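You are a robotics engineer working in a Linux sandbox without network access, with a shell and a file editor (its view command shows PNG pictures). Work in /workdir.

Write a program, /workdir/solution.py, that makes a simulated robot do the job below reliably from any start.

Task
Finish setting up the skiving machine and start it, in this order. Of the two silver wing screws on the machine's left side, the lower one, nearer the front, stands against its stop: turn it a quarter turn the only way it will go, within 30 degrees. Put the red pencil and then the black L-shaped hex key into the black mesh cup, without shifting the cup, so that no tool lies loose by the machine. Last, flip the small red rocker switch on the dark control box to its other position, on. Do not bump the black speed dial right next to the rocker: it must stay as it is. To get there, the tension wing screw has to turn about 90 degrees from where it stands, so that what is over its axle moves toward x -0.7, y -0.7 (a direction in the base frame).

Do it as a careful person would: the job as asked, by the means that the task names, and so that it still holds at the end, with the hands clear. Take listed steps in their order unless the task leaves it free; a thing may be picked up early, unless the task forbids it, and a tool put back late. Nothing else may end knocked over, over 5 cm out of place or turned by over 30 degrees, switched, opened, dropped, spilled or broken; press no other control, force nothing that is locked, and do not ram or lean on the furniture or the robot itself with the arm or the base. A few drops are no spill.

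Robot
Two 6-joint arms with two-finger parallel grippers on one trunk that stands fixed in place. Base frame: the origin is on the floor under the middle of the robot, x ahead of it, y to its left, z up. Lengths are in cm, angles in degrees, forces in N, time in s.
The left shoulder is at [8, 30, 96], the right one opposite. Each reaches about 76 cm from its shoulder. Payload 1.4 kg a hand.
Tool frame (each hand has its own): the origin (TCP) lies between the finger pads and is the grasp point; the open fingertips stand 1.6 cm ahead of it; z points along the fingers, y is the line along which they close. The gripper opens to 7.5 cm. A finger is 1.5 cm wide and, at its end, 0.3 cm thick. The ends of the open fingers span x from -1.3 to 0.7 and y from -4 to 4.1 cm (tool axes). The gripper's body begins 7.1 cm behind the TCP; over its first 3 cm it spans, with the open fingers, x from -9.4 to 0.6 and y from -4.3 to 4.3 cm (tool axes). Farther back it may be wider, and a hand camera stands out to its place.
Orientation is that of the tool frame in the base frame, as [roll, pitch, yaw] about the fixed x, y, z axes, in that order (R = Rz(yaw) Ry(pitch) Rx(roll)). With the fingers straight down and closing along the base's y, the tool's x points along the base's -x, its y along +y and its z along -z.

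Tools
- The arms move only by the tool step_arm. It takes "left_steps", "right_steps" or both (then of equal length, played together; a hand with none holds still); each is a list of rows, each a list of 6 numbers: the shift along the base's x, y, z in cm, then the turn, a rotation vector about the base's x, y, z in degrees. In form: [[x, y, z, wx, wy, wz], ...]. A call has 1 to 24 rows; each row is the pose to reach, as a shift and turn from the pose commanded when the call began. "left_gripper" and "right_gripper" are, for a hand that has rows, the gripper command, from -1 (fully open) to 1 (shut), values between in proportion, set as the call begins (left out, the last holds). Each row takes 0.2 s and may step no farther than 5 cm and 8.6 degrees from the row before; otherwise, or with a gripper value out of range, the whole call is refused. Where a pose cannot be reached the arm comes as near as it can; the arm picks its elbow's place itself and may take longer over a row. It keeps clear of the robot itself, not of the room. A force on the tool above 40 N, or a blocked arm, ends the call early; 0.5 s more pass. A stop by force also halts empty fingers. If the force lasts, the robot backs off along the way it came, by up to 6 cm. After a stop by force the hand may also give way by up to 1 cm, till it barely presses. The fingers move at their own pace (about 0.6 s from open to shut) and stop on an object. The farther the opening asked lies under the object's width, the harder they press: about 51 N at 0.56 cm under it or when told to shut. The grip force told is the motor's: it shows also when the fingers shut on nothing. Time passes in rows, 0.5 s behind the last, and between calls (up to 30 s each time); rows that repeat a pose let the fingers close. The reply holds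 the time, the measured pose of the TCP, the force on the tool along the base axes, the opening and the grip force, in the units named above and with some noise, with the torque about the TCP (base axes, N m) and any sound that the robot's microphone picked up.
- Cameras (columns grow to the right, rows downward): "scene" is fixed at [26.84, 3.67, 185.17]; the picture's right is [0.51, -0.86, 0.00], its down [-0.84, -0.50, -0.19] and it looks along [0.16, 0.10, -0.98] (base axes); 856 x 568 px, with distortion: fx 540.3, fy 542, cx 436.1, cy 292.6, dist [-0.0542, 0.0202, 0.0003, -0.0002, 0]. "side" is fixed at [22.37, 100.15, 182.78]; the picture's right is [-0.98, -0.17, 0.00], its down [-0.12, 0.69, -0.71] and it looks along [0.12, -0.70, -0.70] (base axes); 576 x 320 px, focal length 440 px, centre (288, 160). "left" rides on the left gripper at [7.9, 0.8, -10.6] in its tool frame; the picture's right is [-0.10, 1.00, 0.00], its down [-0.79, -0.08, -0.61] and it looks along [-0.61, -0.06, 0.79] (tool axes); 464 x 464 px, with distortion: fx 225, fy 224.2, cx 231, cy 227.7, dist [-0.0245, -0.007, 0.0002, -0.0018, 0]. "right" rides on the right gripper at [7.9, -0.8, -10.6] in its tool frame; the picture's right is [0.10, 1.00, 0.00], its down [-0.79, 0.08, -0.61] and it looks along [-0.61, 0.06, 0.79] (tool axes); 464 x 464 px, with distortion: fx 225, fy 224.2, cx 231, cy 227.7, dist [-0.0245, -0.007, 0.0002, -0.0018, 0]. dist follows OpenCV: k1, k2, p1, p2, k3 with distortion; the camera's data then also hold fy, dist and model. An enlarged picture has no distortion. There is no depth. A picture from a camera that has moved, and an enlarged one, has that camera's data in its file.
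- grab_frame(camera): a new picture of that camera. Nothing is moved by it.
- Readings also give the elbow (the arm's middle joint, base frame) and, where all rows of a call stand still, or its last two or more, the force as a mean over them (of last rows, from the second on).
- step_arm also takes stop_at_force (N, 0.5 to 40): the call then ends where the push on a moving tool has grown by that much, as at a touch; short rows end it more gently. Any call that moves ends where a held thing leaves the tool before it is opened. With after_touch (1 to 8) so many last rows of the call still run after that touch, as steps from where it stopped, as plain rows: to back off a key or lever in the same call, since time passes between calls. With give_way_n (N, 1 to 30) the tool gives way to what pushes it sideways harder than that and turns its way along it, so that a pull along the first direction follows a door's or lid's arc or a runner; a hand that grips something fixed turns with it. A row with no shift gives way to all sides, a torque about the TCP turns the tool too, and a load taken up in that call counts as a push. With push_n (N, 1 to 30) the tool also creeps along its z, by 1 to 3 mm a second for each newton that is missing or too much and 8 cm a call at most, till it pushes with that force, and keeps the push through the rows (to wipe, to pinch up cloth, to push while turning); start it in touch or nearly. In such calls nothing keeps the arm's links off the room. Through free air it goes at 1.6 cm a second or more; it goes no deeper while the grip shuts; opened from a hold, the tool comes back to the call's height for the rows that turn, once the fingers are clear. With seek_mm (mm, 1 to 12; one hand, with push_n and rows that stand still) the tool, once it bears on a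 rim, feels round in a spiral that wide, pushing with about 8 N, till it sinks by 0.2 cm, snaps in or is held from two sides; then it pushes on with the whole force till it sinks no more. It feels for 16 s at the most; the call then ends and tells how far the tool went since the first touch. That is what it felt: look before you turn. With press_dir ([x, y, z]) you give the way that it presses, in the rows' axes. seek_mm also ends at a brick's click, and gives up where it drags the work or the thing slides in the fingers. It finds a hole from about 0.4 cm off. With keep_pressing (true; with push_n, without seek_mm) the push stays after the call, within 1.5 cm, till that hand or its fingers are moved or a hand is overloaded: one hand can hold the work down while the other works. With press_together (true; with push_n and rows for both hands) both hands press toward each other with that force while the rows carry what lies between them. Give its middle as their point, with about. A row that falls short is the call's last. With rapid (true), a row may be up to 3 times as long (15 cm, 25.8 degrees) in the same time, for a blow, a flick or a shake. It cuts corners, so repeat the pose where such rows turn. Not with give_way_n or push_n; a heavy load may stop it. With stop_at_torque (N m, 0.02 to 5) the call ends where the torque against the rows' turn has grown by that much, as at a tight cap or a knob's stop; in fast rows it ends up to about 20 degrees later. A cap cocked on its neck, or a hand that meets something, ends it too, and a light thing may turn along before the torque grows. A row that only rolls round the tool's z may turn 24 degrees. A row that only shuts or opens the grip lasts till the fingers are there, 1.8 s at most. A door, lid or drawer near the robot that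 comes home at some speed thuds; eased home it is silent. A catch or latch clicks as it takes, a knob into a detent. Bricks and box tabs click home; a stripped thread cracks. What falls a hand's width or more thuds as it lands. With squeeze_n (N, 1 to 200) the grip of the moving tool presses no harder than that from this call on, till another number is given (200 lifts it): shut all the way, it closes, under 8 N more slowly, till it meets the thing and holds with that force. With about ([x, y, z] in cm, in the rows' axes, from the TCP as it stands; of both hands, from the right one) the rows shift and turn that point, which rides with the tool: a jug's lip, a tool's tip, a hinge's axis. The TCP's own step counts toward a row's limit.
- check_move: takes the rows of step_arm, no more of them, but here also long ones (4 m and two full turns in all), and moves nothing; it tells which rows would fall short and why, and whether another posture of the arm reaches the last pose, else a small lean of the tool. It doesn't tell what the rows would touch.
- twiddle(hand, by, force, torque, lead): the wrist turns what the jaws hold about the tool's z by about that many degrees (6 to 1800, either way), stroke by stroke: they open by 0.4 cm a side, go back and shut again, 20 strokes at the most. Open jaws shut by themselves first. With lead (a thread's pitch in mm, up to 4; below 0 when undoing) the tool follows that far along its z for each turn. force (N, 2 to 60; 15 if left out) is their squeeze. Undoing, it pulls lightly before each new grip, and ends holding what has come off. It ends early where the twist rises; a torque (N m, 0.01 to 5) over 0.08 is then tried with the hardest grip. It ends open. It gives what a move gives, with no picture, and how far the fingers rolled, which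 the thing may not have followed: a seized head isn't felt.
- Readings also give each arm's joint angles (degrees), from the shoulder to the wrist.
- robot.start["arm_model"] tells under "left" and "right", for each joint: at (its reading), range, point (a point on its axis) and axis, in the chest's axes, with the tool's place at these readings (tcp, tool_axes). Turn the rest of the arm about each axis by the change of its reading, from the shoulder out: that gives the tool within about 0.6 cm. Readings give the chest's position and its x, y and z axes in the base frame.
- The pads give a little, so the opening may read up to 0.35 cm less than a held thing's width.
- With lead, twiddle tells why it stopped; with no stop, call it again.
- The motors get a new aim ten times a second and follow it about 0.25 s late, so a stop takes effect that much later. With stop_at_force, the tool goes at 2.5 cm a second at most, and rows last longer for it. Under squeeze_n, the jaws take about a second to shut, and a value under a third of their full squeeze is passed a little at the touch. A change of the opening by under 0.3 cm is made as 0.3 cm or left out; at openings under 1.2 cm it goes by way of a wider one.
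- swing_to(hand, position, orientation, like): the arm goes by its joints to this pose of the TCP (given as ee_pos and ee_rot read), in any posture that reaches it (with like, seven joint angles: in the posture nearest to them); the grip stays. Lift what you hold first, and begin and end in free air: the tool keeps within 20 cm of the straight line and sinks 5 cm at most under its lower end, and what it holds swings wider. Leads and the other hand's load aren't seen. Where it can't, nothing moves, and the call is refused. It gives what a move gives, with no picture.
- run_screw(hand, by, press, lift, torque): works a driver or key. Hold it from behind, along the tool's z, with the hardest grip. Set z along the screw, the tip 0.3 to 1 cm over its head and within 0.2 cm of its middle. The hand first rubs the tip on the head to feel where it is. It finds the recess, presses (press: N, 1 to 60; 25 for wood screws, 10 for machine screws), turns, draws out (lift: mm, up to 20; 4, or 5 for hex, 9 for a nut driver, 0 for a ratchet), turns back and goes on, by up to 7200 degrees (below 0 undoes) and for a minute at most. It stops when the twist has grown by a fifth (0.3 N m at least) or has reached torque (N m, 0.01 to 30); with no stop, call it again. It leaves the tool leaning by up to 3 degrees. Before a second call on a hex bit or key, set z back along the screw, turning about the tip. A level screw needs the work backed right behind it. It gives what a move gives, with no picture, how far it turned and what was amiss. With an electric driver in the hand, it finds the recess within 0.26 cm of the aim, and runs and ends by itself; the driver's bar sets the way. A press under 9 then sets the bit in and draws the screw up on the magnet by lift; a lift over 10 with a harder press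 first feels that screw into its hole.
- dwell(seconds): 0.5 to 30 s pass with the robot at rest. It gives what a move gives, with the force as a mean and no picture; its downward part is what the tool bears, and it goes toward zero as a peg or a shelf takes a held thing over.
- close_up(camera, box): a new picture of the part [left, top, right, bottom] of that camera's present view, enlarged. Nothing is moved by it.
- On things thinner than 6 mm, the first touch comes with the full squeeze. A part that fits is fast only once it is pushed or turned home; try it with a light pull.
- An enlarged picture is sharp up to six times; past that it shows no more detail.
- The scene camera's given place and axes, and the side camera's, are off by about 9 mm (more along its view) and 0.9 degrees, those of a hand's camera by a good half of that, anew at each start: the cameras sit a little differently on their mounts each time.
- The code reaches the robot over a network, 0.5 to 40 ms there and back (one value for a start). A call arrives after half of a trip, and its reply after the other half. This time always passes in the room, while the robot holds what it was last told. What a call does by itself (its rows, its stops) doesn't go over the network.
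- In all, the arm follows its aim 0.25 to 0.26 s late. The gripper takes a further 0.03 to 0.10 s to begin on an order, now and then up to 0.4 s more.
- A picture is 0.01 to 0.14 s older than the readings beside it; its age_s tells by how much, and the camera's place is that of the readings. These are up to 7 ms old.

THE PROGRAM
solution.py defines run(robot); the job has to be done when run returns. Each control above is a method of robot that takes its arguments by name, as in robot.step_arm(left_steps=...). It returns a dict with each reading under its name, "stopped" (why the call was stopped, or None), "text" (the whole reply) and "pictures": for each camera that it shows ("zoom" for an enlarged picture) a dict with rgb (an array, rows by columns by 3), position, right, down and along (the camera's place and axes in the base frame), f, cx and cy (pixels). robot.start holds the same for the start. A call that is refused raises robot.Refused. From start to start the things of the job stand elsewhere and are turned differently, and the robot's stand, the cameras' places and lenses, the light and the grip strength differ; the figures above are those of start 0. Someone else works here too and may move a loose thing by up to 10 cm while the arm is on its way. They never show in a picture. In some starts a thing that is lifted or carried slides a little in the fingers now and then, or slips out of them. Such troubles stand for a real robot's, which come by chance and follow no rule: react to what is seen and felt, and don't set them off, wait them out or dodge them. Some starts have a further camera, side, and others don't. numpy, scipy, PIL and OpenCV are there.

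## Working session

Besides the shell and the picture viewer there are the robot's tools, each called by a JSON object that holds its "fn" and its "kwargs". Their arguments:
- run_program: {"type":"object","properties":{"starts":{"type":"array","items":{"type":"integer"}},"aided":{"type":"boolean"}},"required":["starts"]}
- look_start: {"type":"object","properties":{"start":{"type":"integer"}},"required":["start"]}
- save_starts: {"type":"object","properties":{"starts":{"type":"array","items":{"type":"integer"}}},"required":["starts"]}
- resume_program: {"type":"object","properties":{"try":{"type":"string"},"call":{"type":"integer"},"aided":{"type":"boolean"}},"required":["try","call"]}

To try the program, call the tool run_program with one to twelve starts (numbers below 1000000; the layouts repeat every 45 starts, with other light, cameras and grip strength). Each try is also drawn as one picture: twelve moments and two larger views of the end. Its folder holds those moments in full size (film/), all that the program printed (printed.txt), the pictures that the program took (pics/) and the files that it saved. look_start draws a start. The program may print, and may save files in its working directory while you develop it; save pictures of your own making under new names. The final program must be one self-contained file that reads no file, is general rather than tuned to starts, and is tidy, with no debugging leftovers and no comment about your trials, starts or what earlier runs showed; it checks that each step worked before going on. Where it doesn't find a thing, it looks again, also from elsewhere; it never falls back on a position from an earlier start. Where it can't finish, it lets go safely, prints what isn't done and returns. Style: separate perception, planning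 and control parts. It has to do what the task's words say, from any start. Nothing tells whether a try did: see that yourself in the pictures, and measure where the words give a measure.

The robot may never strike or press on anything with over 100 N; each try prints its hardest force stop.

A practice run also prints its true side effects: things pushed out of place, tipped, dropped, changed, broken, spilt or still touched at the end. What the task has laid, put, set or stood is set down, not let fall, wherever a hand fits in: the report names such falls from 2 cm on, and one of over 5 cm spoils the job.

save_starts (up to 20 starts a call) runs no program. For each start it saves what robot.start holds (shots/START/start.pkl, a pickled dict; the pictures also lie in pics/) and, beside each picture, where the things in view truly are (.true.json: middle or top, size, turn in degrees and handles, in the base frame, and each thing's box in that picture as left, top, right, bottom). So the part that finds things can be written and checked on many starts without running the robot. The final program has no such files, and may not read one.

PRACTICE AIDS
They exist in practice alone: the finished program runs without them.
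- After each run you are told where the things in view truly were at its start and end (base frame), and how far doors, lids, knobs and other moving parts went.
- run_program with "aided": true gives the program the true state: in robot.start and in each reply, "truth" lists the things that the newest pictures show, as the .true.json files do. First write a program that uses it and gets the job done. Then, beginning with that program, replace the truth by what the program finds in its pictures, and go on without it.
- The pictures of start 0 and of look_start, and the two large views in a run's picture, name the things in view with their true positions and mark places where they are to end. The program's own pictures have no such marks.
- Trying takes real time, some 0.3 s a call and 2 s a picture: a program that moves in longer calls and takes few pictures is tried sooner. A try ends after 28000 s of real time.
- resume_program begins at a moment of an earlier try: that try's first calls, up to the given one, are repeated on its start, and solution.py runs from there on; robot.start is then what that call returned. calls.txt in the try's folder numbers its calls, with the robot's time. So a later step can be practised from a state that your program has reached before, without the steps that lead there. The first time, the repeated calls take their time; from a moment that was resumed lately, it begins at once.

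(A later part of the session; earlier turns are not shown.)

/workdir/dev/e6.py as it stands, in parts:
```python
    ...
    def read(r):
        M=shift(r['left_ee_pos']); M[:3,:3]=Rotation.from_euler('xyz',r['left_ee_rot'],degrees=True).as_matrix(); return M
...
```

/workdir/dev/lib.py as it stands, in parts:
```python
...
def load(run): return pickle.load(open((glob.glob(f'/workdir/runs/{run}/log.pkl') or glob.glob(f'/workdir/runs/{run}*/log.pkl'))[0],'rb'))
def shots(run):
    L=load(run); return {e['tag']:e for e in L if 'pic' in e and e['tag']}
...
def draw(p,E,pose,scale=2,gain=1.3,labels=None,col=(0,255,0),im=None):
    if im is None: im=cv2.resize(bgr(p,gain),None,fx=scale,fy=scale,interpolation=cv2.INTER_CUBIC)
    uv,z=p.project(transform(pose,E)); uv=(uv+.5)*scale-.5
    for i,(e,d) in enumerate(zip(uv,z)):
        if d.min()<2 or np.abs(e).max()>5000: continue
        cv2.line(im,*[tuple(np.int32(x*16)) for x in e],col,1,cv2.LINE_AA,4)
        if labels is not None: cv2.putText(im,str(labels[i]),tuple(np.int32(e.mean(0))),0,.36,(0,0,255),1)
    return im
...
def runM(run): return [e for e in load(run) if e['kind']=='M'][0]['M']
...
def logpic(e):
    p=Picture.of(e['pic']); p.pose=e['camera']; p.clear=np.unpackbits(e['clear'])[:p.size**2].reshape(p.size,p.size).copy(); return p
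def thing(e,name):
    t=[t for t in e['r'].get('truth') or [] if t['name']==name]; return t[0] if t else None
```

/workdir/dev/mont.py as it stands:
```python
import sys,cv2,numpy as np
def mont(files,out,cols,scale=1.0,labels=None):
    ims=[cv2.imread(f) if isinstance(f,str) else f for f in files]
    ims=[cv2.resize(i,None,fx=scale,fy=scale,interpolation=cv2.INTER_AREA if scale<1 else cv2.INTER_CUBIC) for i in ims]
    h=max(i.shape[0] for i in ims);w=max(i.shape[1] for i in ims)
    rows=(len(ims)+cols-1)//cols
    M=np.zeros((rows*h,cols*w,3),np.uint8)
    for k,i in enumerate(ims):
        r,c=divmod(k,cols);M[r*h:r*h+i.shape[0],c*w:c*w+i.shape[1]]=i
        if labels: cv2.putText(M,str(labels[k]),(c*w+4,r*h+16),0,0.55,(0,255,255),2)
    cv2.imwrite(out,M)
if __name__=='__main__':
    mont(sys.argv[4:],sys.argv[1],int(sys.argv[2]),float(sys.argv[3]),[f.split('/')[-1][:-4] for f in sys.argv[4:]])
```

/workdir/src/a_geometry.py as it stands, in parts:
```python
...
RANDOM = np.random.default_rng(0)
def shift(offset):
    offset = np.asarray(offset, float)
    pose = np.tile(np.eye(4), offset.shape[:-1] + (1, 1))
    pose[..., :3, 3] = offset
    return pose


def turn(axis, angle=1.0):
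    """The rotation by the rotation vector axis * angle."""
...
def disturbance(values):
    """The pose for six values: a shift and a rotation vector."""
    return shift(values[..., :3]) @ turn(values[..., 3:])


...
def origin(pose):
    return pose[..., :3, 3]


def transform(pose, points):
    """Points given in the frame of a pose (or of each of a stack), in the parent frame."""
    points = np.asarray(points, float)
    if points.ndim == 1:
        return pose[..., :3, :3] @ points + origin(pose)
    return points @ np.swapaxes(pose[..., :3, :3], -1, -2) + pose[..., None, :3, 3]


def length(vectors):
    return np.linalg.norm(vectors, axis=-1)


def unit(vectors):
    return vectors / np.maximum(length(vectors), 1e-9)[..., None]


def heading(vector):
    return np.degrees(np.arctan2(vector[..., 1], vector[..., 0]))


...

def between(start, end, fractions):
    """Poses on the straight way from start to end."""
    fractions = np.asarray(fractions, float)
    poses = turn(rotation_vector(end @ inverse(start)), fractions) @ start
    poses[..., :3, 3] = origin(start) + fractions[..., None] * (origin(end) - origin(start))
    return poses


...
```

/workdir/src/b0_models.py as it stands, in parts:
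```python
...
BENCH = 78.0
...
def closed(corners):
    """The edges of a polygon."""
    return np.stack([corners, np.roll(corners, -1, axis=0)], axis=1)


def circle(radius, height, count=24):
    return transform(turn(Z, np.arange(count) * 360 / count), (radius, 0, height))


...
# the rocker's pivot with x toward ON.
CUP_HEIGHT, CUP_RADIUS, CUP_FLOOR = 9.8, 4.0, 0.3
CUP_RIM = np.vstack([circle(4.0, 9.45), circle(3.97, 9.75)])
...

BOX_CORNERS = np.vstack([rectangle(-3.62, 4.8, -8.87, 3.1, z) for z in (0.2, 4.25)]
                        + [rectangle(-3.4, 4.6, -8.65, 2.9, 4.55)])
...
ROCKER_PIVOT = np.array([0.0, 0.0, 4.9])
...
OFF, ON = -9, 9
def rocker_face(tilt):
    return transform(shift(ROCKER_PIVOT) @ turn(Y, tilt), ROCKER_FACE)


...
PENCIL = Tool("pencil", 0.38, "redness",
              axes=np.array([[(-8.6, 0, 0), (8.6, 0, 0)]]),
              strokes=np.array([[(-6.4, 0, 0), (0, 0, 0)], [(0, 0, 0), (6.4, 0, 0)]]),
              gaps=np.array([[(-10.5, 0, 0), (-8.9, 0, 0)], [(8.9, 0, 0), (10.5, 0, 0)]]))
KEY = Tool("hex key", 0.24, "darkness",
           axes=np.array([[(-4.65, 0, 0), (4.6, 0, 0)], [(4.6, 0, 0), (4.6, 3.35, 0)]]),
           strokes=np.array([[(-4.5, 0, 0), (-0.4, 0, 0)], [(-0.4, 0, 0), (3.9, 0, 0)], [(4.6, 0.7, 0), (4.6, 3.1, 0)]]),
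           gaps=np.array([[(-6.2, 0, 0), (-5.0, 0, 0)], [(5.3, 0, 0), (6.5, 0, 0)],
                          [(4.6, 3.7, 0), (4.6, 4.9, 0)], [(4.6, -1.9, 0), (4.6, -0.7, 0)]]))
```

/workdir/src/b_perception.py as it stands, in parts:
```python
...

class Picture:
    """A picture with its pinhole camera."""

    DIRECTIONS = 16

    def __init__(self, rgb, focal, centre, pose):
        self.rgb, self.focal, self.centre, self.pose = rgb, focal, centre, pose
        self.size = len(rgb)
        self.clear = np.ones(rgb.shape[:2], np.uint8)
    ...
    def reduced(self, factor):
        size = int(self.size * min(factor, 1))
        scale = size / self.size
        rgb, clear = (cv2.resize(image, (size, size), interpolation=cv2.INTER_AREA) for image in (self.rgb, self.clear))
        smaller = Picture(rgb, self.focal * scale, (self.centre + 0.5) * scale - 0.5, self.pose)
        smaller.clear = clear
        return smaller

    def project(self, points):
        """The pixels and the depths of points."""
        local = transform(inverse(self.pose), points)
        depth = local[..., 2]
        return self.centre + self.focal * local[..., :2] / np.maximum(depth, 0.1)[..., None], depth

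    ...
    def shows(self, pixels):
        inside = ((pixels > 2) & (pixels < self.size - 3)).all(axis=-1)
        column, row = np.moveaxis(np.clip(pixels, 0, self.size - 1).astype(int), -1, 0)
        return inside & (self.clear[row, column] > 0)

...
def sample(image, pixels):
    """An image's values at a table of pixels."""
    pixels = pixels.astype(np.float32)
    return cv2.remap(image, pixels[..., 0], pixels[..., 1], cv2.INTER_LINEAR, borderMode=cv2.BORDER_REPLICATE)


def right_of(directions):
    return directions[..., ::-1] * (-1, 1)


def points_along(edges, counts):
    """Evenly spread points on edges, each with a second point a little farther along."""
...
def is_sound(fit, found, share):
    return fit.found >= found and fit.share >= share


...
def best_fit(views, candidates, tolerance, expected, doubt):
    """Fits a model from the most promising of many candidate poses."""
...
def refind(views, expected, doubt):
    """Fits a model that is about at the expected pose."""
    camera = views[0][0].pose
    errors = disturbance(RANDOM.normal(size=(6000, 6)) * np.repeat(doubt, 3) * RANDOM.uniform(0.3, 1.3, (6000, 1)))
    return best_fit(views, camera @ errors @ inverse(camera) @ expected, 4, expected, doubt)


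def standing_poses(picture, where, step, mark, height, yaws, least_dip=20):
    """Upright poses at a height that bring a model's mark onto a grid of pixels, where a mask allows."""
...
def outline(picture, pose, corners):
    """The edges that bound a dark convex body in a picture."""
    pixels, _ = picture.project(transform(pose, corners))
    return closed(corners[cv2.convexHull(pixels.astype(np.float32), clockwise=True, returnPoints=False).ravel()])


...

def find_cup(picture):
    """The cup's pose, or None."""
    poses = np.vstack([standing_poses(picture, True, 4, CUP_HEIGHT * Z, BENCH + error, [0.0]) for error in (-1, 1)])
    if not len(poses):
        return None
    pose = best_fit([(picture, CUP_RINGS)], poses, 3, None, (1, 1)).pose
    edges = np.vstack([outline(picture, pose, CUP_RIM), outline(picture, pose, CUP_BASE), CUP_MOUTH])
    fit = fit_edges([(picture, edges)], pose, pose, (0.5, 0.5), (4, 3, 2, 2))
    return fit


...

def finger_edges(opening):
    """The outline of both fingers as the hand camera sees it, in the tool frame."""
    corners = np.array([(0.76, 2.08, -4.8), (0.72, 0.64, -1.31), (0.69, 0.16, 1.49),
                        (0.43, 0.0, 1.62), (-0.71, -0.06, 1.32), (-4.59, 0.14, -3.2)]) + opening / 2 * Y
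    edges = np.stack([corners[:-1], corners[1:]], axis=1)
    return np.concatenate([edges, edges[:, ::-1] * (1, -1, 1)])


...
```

View /workdir/v/a.png

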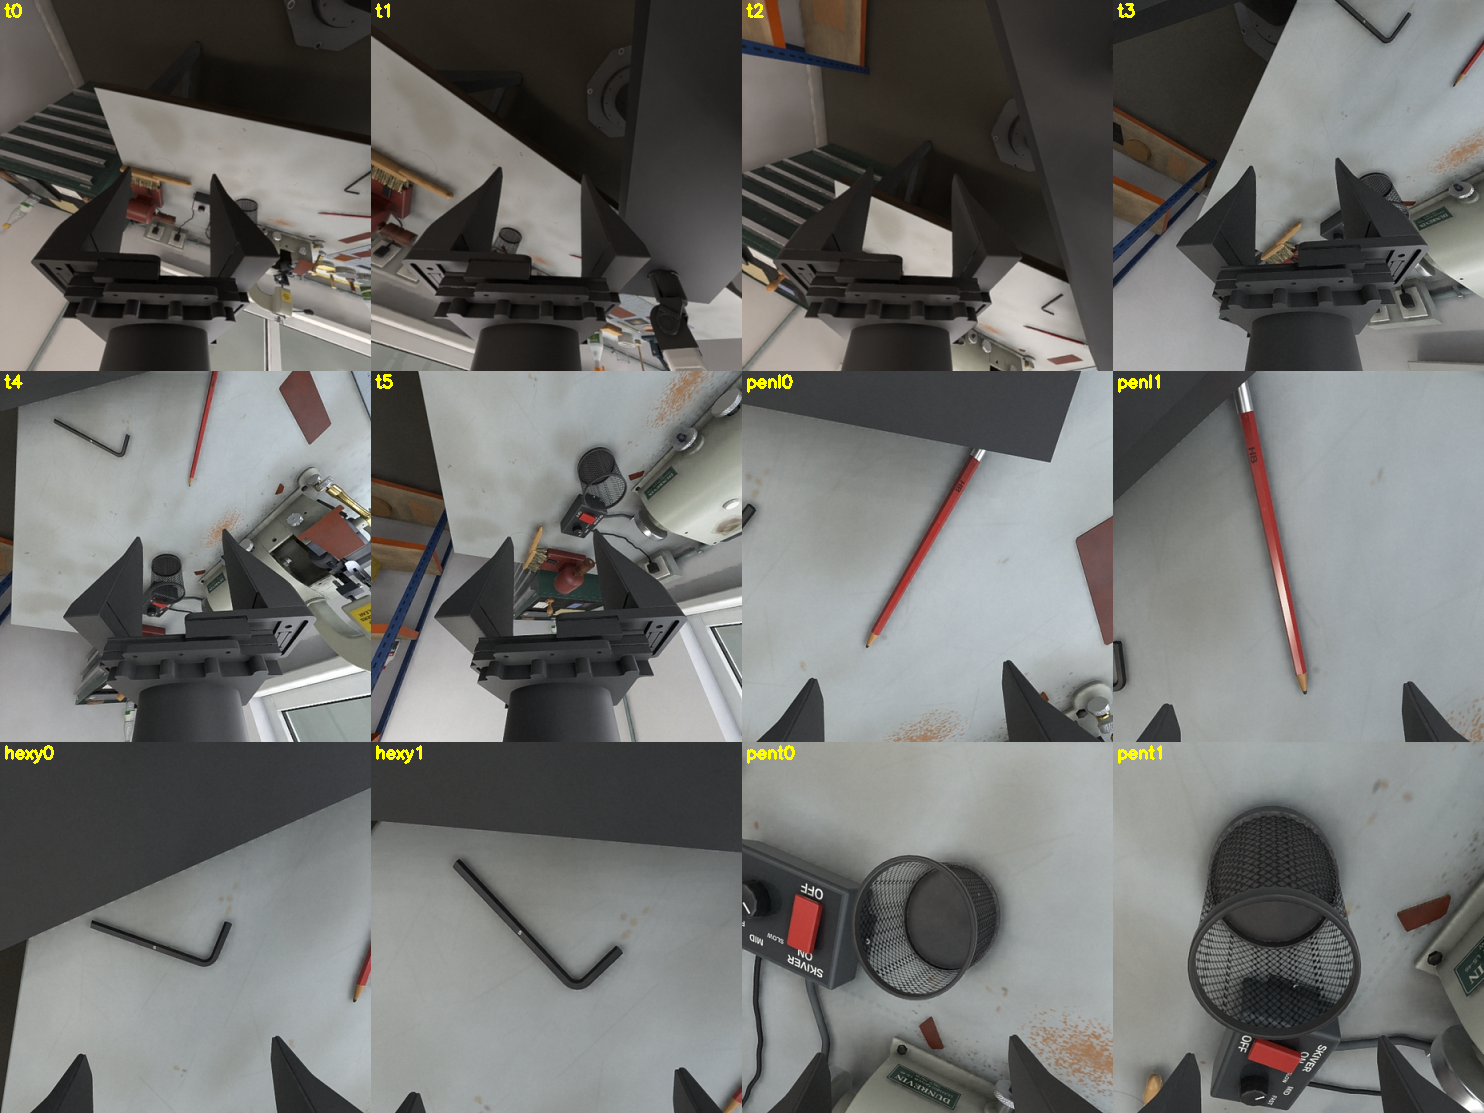

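```bash
cd /workdir; python3 - <<'E'
import re
s=open('src/b0_models.py').read()
a=s.index('CUP_HEIGHT, CUP_RADIUS'); b=s.index('BOX_CORNERS =')
s=s[:a]+'''CUP_HEIGHT, CUP_RADIUS, CUP_BORE, CUP_FLOOR = 9.8, 4.0, 3.7, 0.3
CUP_RIM = np.vstack([circle(CUP_RADIUS, 9.68), circle(CUP_RADIUS - 0.03, CUP_HEIGHT)])
CUP_BASE = np.vstack([circle(CUP_RADIUS, 0.0), circle(CUP_RADIUS, 0.9)])
CUP_WALL = np.vstack([circle(3.85, 1.0), circle(3.85, 9.0)])
CUP_MOUTH = closed(circle(CUP_BORE, 9.47)[::-1])
CUP_RINGS = np.vstack([closed(circle(CUP_RADIUS, 9.7)), closed(circle(CUP_RADIUS, 0.4)), CUP_MOUTH])

'''+s[b:]
open('src/b0_models.py','w').write(s)
s=open('src/b_perception.py').read()
a=s.index('def find_cup'); b=s.index('def finger_edges')
s=s[:a]+'''def search_cup(picture):
    """The likeliest pose of the cup in a wide view, or None."""
    poses = np.vstack([standing_poses(picture, True, 4, CUP_HEIGHT * Z, BENCH + error, [0.0]) for error in (-1, 1)])
    if not len(poses):
        return None
    fit = best_fit([(picture, CUP_RINGS)], poses, 3, None, (1, 1))
    return upright(fit.pose, CUP_HEIGHT) if is_sound(fit, 20, 0.35) else None


def confirm_cup(picture, pose):
    """The exact pose of the cup if it is about at pose, else None."""
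    picture = picture.reduced(10 * length(origin(picture.pose) - transform(pose, CUP_HEIGHT * Z)) / picture.focal)
    wall = outline(picture, pose, CUP_WALL)
    sides = wall[wall[:, 0, 2] != wall[:, 1, 2]]
    edges = np.vstack([outline(picture, pose, CUP_RIM), outline(picture, pose, CUP_BASE), CUP_MOUTH, sides])
    fit = refind([(picture, edges)], pose, (1.2, 1.5))
    DEBUG.append(fit)
    return upright(fit.pose, CUP_HEIGHT) if is_sound(fit, 40, 0.5) else None


def search_box(picture):
    """The likeliest pose of the control box in a wide view, or None."""
    poses = standing_poses(picture, picture.redness > 0.45, 4, ROCKER_PIVOT + 0.55 * Z, BENCH, np.arange(0, 360, 6))
    if not len(poses):
        return None
    edges = np.vstack([closed(BOX_CORNERS[:4]), closed(BOX_CORNERS[4:8]), closed(rocker_face(0))])
    return upright(best_fit([(picture, edges)], poses, 4, None, (1, 1)).pose, ROCKER_PIVOT[2])


def confirm_box(picture, pose):
    """The exact pose of the control box if it is about at pose, else None."""
    body = outline(picture, pose, BOX_CORNERS)
    fits = [refind([(picture, np.vstack([body, closed(rocker_face(tilt))]))], pose, (1.2, 1.5)) for tilt in (OFF, ON)]
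    fit = max(fits, key=lambda fit: fit.found)
    DEBUG.append(fit)
    return upright(fit.pose, ROCKER_PIVOT[2]) if is_sound(fit, 40, 0.5) else None


def stroke_strengths(picture, tool, strokes, poses):
    """For each pose and stroke, from 0 to 1, how clearly a line of a tool's colour and width runs there."""
    colour = getattr(picture, tool.colour)
    points, _ = points_along(strokes, [8] * len(strokes))
    strengths = []
    for part in np.array_split(poses, len(poses) // 10000 + 1):
        (pixels, depths), (ahead, _) = (picture.project(transform(part, p)) for p in points)
        aside = right_of(unit(ahead - pixels)) * (1.5 + 2 * tool.radius * picture.focal / np.maximum(depths, 5))[..., None]
        contrasts = sample(colour, pixels) - np.array([sample(colour, pixels + aside), sample(colour, pixels - aside)])
        weaker, stronger = np.sort(np.tanh(np.maximum(contrasts, 0) / 0.3), axis=0)
        strengths.append((0.75 * weaker + 0.25 * stronger) * picture.shows(pixels))
    return np.vstack(strengths).reshape(len(poses), len(strokes), -1).mean(axis=-1)


def match_tool(picture, tool, poses, spreads):
    """Homes in on a tool from candidate poses, varying them by spreads. Gives the best pose and its score."""
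    def rate(poses):
        strokes, gaps = (stroke_strengths(picture, tool, lines, poses) for lines in (tool.strokes, tool.gaps))
        return strokes.mean(axis=1) - 0.5 * gaps.mean(axis=1)

    for scale in (1, 0.5, 0.25):
        leaders = poses[np.argsort(-rate(poses))[:40]]
        changes = disturbance(RANDOM.normal(size=(50 * len(leaders), 6)) * spreads * scale)
        poses = np.repeat(leaders, 50, axis=0) @ changes
    scores = rate(poses)
    return poses[scores.argmax()], scores.max()


def search_tool(picture, tool, least=0.6):
    """The pose of a tool that lies on the bench, or None."""
    thin = cv2.morphologyEx(getattr(picture, tool.colour), cv2.MORPH_TOPHAT, np.ones((21, 21))) > 0.3
    poses = standing_poses(picture, thin, 2, 0 * Z, BENCH + tool.radius, np.arange(0, 180, 4), least_dip=25)
    if not len(poses):
        return None
    poses = poses[np.argsort(-stroke_strengths(picture, tool, tool.axes[:1] * 0.7, poses)[:, 0])[:4000]]
    poses = np.vstack([poses @ flip for flip in (np.eye(4), *turn(np.eye(3), 180))])
    pose, score = match_tool(picture, tool, poses, np.array([0.8, 0.2, 0, 0, 0, 2]))
    DEBUG.append(score)
    return pose if score > least else None


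'''+s[b:]
s=s.replace('''class Picture:''','''DEBUG = []


class Picture:''',1)
open('src/b_perception.py','w').write(s)
s=open('src/a_geometry.py').read()
s=s.replace('''def between(''','''def upright(pose, height=0.0):
    """The pose set level, with the point at that height over its origin kept in place."""
    return shift(transform(pose, height * Z) - height * Z) @ turn(Z, heading(pose[:3, 0]))


def between(''',1)
open('src/a_geometry.py','w').write(s)
E
cat > dev/t10.py <<'E'
from lib import *
what=sys.argv[1]; rows=[]
for s in (13,22,8,5,19,25):
    run=f'014_start{s}'; P=shots(run); M=runM(run); print(s,end=': ')
    L=load(run); T={}
    for e in L:
        if 'r' not in e: continue
        for t in e['r'].get('truth') or []:
            if 'pic' in e or t['name'] not in T: T[t['name']]=t
        if 'pic' not in e or not e['tag']: continue
        p=logpic(e); t0=time.time(); DEBUG.clear()
        if what in('cup','box'):
            X=np.array(T['pen pot']['centre'])-4.9*Z if what=='cup' else transform(M,(-22.7,-47.3,-5.3))
            f=(search_cup if what=='cup' else search_box)(p)
            if f is not None: g=(confirm_cup if what=='cup' else confirm_box)(p,f); f=DEBUG[-1]
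            res=f and (f.pose,f'{f.found}/{f.share:.2f}')
            vis=p.shows(p.project(X+(9.8 if what=='cup' else 5)*Z)[0])
        else:
            tool=PENCIL if what=='pencil' else KEY; f=search_tool(p,tool,0); X=np.array(T[tool.name]['centre']); res=f is not None and (f@shift((0,0,0) if what=='pencil' else (.1,1.55,0)),f'{DEBUG[-1]:.2f}')
            vis=p.shows(p.project(X)[0])
        if not res: print('V-' if vis else '-',end=' '); continue
        d=length(origin(res[0])-X); rows.append((vis,d<3,res[1],time.time()-t0))
        print(('V' if vis else '')+(f'[{res[1]} {d:.1f}]' if d<3 else f'x{res[1]}'),end=' ')
    print(flush=True)
print('time',np.max([r[3] for r in rows]))
E
(python3 dev/t10.py cup > /tmp/a.txt; python3 dev/t10.py pencil >> /tmp/a.txt) & (python3 dev/t10.py box > /tmp/b.txt;  python3 dev/t10.py key >> /tmp/b.txt); wait; cat /tmp/a.txt /tmp/b.txt
```

```text
13: V[71/0.79 1.0] - V[63/0.68 1.2] V[65/0.71 2.4] - V[64/0.70 1.0] - - - - V[71/0.79 1.3] V[77/0.87 1.2] 
22: - - - - - V[58/0.64 2.0] - - - - V[52/0.59 1.0] V[65/0.71 1.4] 
8: V[51/0.56 1.8] - V[53/0.69 1.3] [42/0.65 1.7] - x42/0.69 - - - - V[63/0.71 1.3] V[60/0.64 1.6] 
5: V[42/0.64 1.7] V[48/0.89 0.9] - - V[53/0.74 1.0] V[72/0.80 0.9] - - - - V[70/0.80 1.0] V[51/0.88 0.5] 
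19: V[49/0.94 0.5] V[69/0.79 0.6] V[85/0.91 0.6] - - - - - V[38/0.78 0.4] [28/0.70 0.9] V[76/0.86 0.5] V[78/0.83 0.4] 
25: V[77/0.86 1.4] V[71/0.78 1.5] - Vx42/0.65 - V[59/0.66 1.3] - - - - V[75/0.84 1.2] - 
time 0.8048789501190186
13: Vx0.87 V[0.96 0.8] x0.29 V[0.88 1.3] V[0.90 1.1] V[0.93 1.4] V[0.99 1.4] V[0.99 1.5] x0.25 - x0.17 x0.12 
22: Vx0.65 x0.23 Vx0.61 x0.83 V[0.99 1.3] x0.89 V[0.99 0.8] V[0.99 1.0] x0.23 - x0.25 x0.25 
8: V[0.84 1.2] V[0.83 1.1] V[0.80 0.8] V[0.95 1.0] x0.22 V[0.92 1.4] V[0.98 1.1] V[0.98 1.3] x0.11 - x0.23 x0.26 
5: V[0.54 1.7] x0.37 V[0.96 3.0] V[0.93 0.2] V[0.89 0.7] x0.88 V[0.99 0.7] V[0.98 0.9] - - - x0.11 
19: V[0.98 0.7] V[0.96 1.0] x0.31 V[0.94 1.3] Vx0.96 Vx0.67 V[0.99 1.5] V[0.99 1.5] V[0.86 2.5] x0.14 x0.18 x0.55 
25: V[0.75 0.8] - x0.56 V[0.95 0.7] V[0.97 1.0] V[0.98 1.0] V[1.00 0.7] V[1.00 0.8] Vx0.78 x0.47 x0.12 - 
time 0.4076073169708252
13: V[20/0.49 1.6] V[13/0.50 1.0] V[9/0.41 1.1] x12/0.48 x9/0.30 x16/0.52 x4/0.06 x6/0.09 x3/0.12 - - - 
22: x6/0.40 x8/0.62 x22/0.61 x13/0.41 x17/0.42 V[19/0.68 2.0] x6/0.07 x11/0.15 x6/0.10 - V[26/0.44 1.1] V[41/0.55 1.4] 
8: V[29/0.71 2.3] x8/0.27 V[9/0.29 0.5] V[12/0.44 1.9] x5/0.36 V[15/0.58 1.5] x8/0.12 x8/0.10 - - V[33/0.54 1.7] V[28/0.37 2.7] 
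5: V[15/0.79 1.6] V[22/0.71 1.9] x12/0.41 x10/0.45 x14/0.34 V[16/0.80 0.3] x11/0.15 x2/0.03 - - - x8/0.21 
19: V[31/0.76 1.1] V[22/0.79 1.4] V[18/0.69 0.6] V[16/0.55 1.5] x10/0.42 V[17/0.63 1.8] x4/0.06 x2/0.03 x9/0.24 - - x8/0.12 
25: V[10/0.67 0.9] - x23/0.64 x15/0.36 x13/0.24 V[11/0.61 0.3] x12/0.19 x11/0.18 x4/0.07 x5/0.06 [6/0.75 2.4] - 
time 0.6042642593383789
13: x0.78 V[0.98 0.9] x0.73 V[0.98 1.1] x0.75 x0.83 x0.64 x0.68 V[0.99 0.9] V[0.99 1.0] x0.60 x0.66 
22: V[0.82 2.5] x0.48 Vx0.96 V[0.93 2.3] V[0.97 1.1] x0.69 x0.58 x0.52 V[0.98 1.9] V[0.99 1.7] x0.74 x0.85 
8: x0.76 V[0.94 1.2] V[0.69 1.3] V[0.96 1.1] x0.62 x0.84 x0.54 x0.55 V[0.98 0.9] V[0.96 0.9] x0.55 x0.77 
5: Vx0.76 Vx0.70 x0.66 Vx0.71 Vx0.82 Vx0.81 Vx0.54 x0.48 V[0.81 1.1] V[0.90 1.1] x0.58 x0.68 
19: x0.79 V[0.97 0.3] x0.67 V[0.98 1.3] x0.85 x0.83 x0.54 x0.58 V[0.98 0.7] V[0.98 0.6] V[0.99 0.2] V[0.95 0.2] 
25: V[0.93 1.2] V[0.89 1.2] x0.64 V[0.96 0.9] x0.64 V[0.96 1.3] x0.58 x0.61 V[0.96 1.0] V[0.97 1.3] Vx0.58 x0.62 
time 1.1512129306793213
```

```bash
cd /workdir; cat > dev/t12.py <<'E'
from lib import *
ims=[];lab=[]
for s,t in ((8,'t5'),(25,'t3')):
    p=logpic(shots(f'014_start{s}')[t]); f=search_cup(p); ims.append(draw(p,CUP_RINGS,f,1)); lab.append(f'{s}{t} {origin(f).round(0)}')
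for s,t in ((22,'pent1'),(5,'t1'),(5,'t3'),(5,'t4'),(5,'hexy0'),(5,'hexy1'),(19,'t4'),(13,'t5'),(8,'t5'),(8,'pent1')):
    p=logpic(shots(f'014_start{s}')[t]); f=search_tool(p,KEY,0); ims.append(draw(p,KEY.axes,f,1)); lab.append(f'{s}{t} {DEBUG[-1]:.2f}')
mont(ims,'/workdir/v/a.png',4,.9,lab)
E
python3 dev/t12.py
```

```text
(no output)
```

View /workdir/v/a.png

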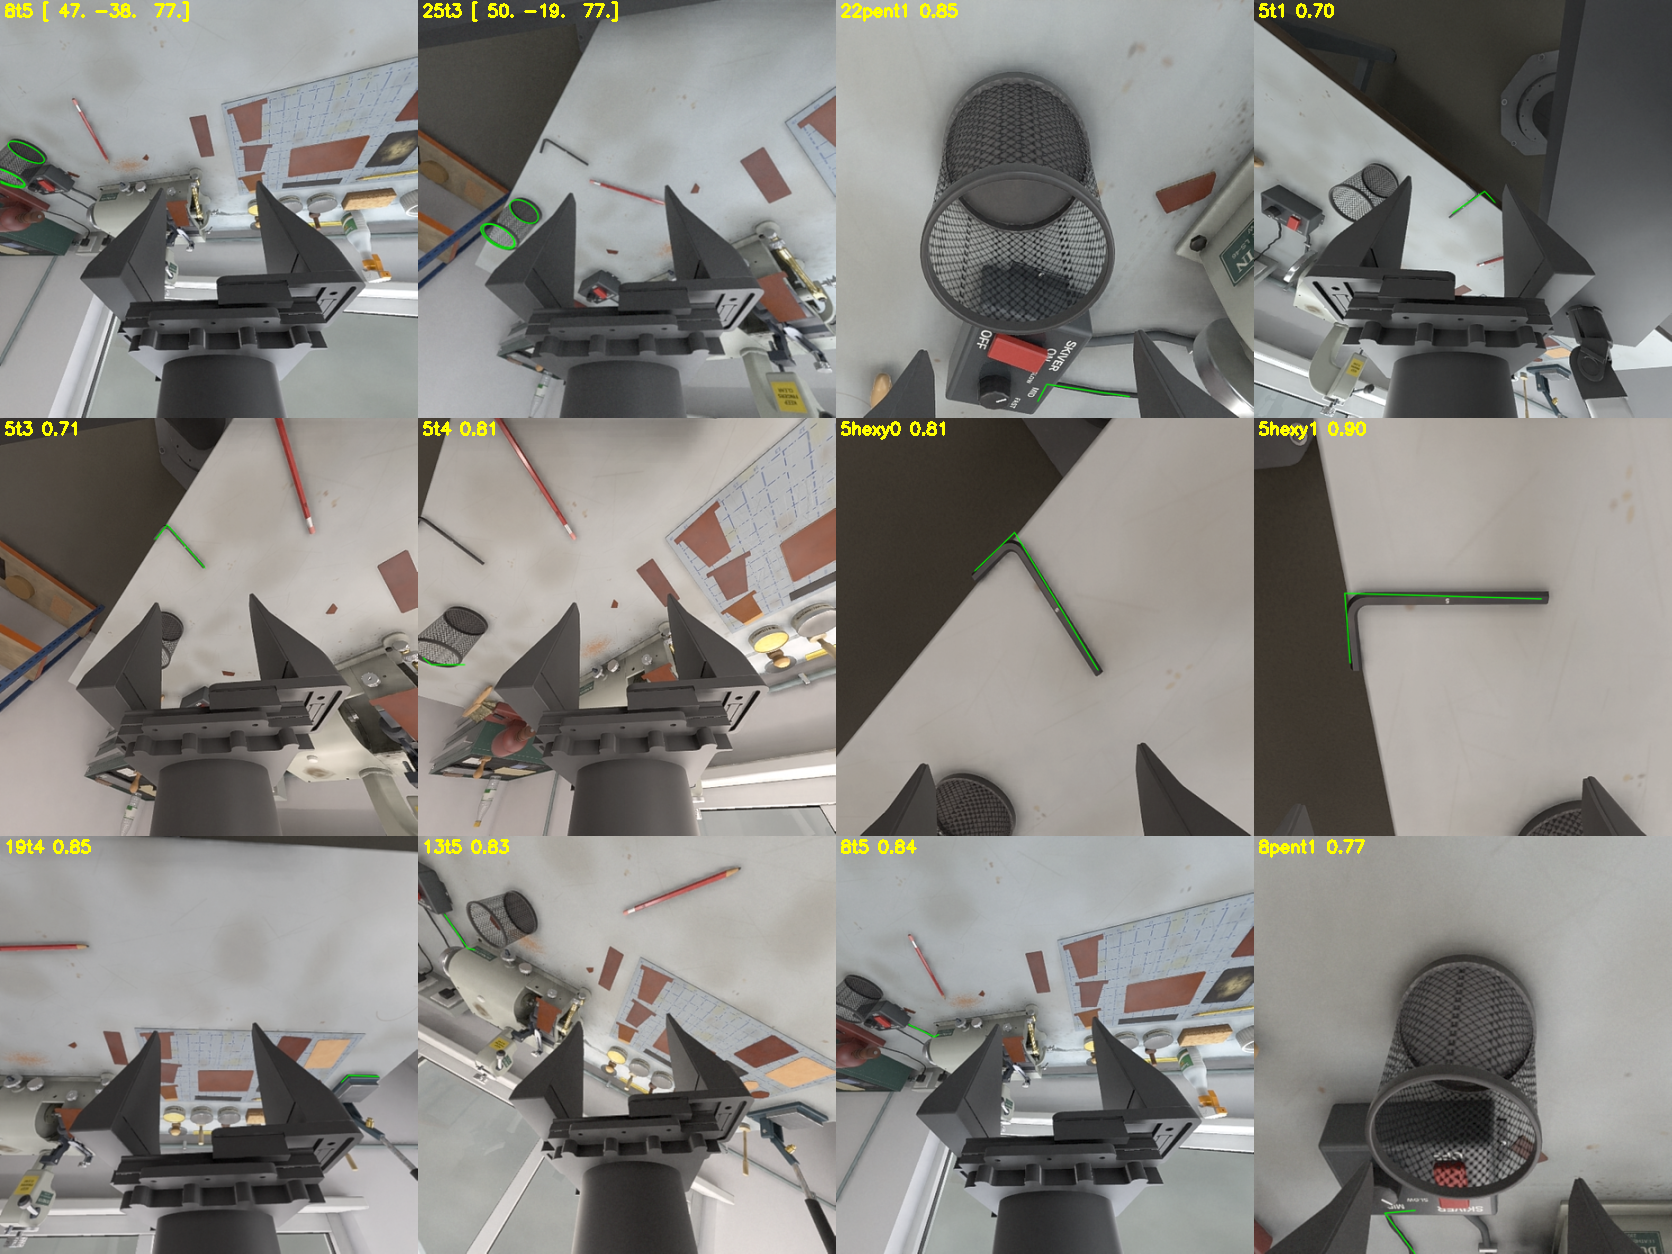

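```bash
cd /workdir; cat > dev/layouts.py <<'E'
from lib import *
import json
def layout(s):
    T={}
    for f in glob.glob(f'/workdir/shots/{s}/pics/*.true.json'):
        for t in json.load(open(f))['things']: T[t['name']]=t
    return T
def machine_of(T):
    if 'tension wing screw' in T:
        w=T['tension wing screw']; a=w['axis']; return shift(w['pivot'])@turn(Z,round(heading(np.array(a))+90))
    w=T['skiver switch']; a=w['axis']; R=turn(Z,round(heading(np.array(a))+90)); return shift(w['pivot'])@R@shift((22.7,47.3,.4))
if __name__=='__main__':
    for s in (13,22,8,5,19,25):
        e=shots(f'014_start{s}')['hexy1']; f=search_tool(logpic(e),KEY,0); t=thing(e,'hex key'); print(s,origin(f),heading(f[:3,0]).round(),f[2,2].round(),t['centre'],t['yaw'],t['tilt'],t['handles'])
    for s in range(40):
        try: T=layout(s)
        except Exception as x: print(s,x); continue
        if not T: continue
        g=lambda n:(T[n]['centre'][:2],T[n]['yaw']) if n in T else None
        print(s,origin(machine_of(T))[:2].round(),heading(machine_of(T)[:3,0]).round(),g('pencil'),g('hex key'),g('pen pot') and g('pen pot')[0])
E
python3 dev/layouts.py
```

```text
13 [24.72 -0.43 78.24] -155.0 1.0 [24.3, -1.7, 78.2] -155.0 0 [[24.5, 0.1, 78.2]]
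22 [20.01 21.34 78.24] 51.0 1.0 [20.2, 23.4, 78.2] 50.0 0 [[20.7, 21.7, 78.2]]
8 [ 22.22 -20.87  78.24] -42.0 1.0 [22.4, -19.7, 78.2] -44.0 0 [[20.7, -20.1, 78.2]]
5 [30.16  6.14 78.24] -142.0 1.0 [32.0, 5.3, 78.2] -141.0 0 [[31.8, 7.1, 78.2]]
19 [ 22.06 -11.22  78.24] 43.0 1.0 [21.4, -10.8, 78.2] 40.0 0 [[21.7, -12.6, 78.2]]
25 [34.07 -0.79 78.24] -124.0 1.0 [34.0, -2.1, 78.2] -125.0 0 [[33.3, -0.4, 78.2]]
0 [57. 50.] 45.0 ([30.2, 19.0], -52.0) ([38.7, 3.9], 4.0) [58.3, -9.8]
1 [76. 15.] 0.0 ([26.2, 15.5], -24.0) ([20.3, 0.9], -101.0) [33.7, -24.2]
2 [57. 50.] 45.0 ([33.2, 12.4], 62.0) ([40.7, -4.4], -157.0) [57.6, -7.0]
3 [76. 15.] 0.0 ([36.5, 12.6], 80.0) ([25.2, -13.9], 94.0) [46.4, -26.7]
4 [76. 15.] 0.0 ([28.5, 15.3], -128.0) ([21.9, -0.6], 14.0) [32.0, -12.1]
5 [57. 57.] 45.0 ([22.3, 21.8], -151.0) ([32.0, 5.3], -141.0) [48.5, -0.4]
6 [76. 15.] 0.0 ([34.1, 13.8], 8.0) ([26.3, -7.3], 3.0) [41.9, -7.5]
7 [76. 15.] 0.0 ([31.5, 16.7], -84.0) ([22.3, 0.2], 20.0) [33.5, -10.0]
8 [76. 10.] 0.0 ([44.4, -12.9], -19.0) ([22.4, -19.7], -44.0) [44.4, -35.7]
9 [76. 15.] 0.0 ([31.7, 13.0], -48.0) ([21.6, -3.8], -90.0) [34.2, -27.9]
10 [76. 15.] 0.0 ([31.1, 8.9], -93.0) ([21.7, -0.3], 39.0) [33.6, -22.8]
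11 [43. 64.] 45.0 ([23.8, 26.9], 39.0) ([26.5, 16.3], 173.0) [46.0, -3.5]
13 [76. 10.] 0.0 ([33.0, 19.1], 129.0) ([24.3, -1.7], -155.0) [48.6, -10.9]
14 [50. 64.] 45.0 ([24.5, 24.0], 36.0) ([25.4, 11.1], -97.0) [52.9, 4.1]
15 [76. 10.] 0.0 ([35.7, -4.6], -113.0) ([20.7, -10.5], -76.0) [43.6, -18.4]
16 [57. 50.] 45.0 ([26.0, 14.6], 70.0) ([40.9, -6.7], -29.0) [49.4, -0.9]
17 [47. 68.] 45.0 ([22.8, 32.2], 160.0) ([29.5, 13.1], -145.0) [48.8, 3.0]
18 [57. 50.] 45.0 ([31.5, 12.5], 131.0) ([27.6, 5.4], -102.0) [49.0, -12.2]
19 [76. 10.] 0.0 ([29.1, 6.0], 93.0) ([21.4, -10.8], 40.0) [30.6, -22.3]
20 [76. 15.] 0.0 ([42.1, 8.0], -83.0) ([23.1, -10.2], 83.0) [45.3, -17.1]
21 [47. 61.] 45.0 ([29.1, 32.5], 104.0) ([27.5, 14.4], 132.0) [41.8, 1.9]
22 [43. 71.] 45.0 ([22.9, 39.3], -22.0) ([20.2, 23.4], 50.0) [50.4, 26.5]
23 [76. 10.] 0.0 ([39.7, -5.8], 38.0) ([19.8, -12.4], -91.0) [35.1, -19.9]
24 [76. 15.] 0.0 ([45.5, -7.6], -97.0) ([30.1, -11.9], -169.0) [43.0, -26.8]
25 [57. 50.] 45.0 ([41.6, 10.6], 72.0) ([34.0, -2.1], -125.0) [48.0, -16.5]
26 [76. 15.] 0.0 ([29.4, 11.9], -128.0) ([24.6, -14.7], -166.0) [37.5, -8.7]
27 [76. 15.] 0.0 ([37.1, 3.9], 15.0) ([26.9, -5.7], 74.0) [42.4, -8.2]
28 [76. 15.] 0.0 ([48.1, 3.8], -107.0) ([32.3, -7.6], 92.0) [48.1, -24.0]
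29 [76. 15.] 0.0 ([45.5, 2.0], -140.0) ([33.2, -2.5], 112.0) [32.9, -22.1]
30 [50. 64.] 45.0 ([36.7, 26.9], 52.0) ([33.6, 10.1], -51.0) [52.5, 15.2]
31 [50. 64.] 45.0 ([21.8, 30.0], 141.0) ([20.9, 19.2], 112.0) [53.8, 11.7]
32 [57. 57.] 45.0 ([25.9, 26.2], 117.0) ([26.6, 10.5], -3.0) [45.0, 12.6]
33 [47. 61.] 45.0 ([42.1, 27.4], 121.0) ([35.6, 11.9], -80.0) [59.8, 2.5]
34 [76. 15.] 0.0 ([35.3, 5.2], -25.0) ([26.4, -5.0], -85.0) [31.8, -22.0]
35 [76. 15.] 0.0 ([31.7, 21.8], -38.0) ([25.3, -2.5], -42.0) [34.7, -17.0]
36 [76. 15.] 0.0 ([35.0, 10.8], 121.0) ([24.5, 3.8], -75.0) [42.3, -17.8]
37 [57. 57.] 45.0 ([32.5, 18.2], -149.0) ([40.7, -4.2], -173.0) [53.0, 17.0]
38 [76. 15.] 0.0 ([33.8, 13.9], -144.0) ([21.2, 1.5], -90.0) [36.1, -8.0]
39 [76. 10.] 0.0 ([34.0, 9.5], -18.0) ([19.4, -8.0], 69.0) [35.3, -20.7]
```

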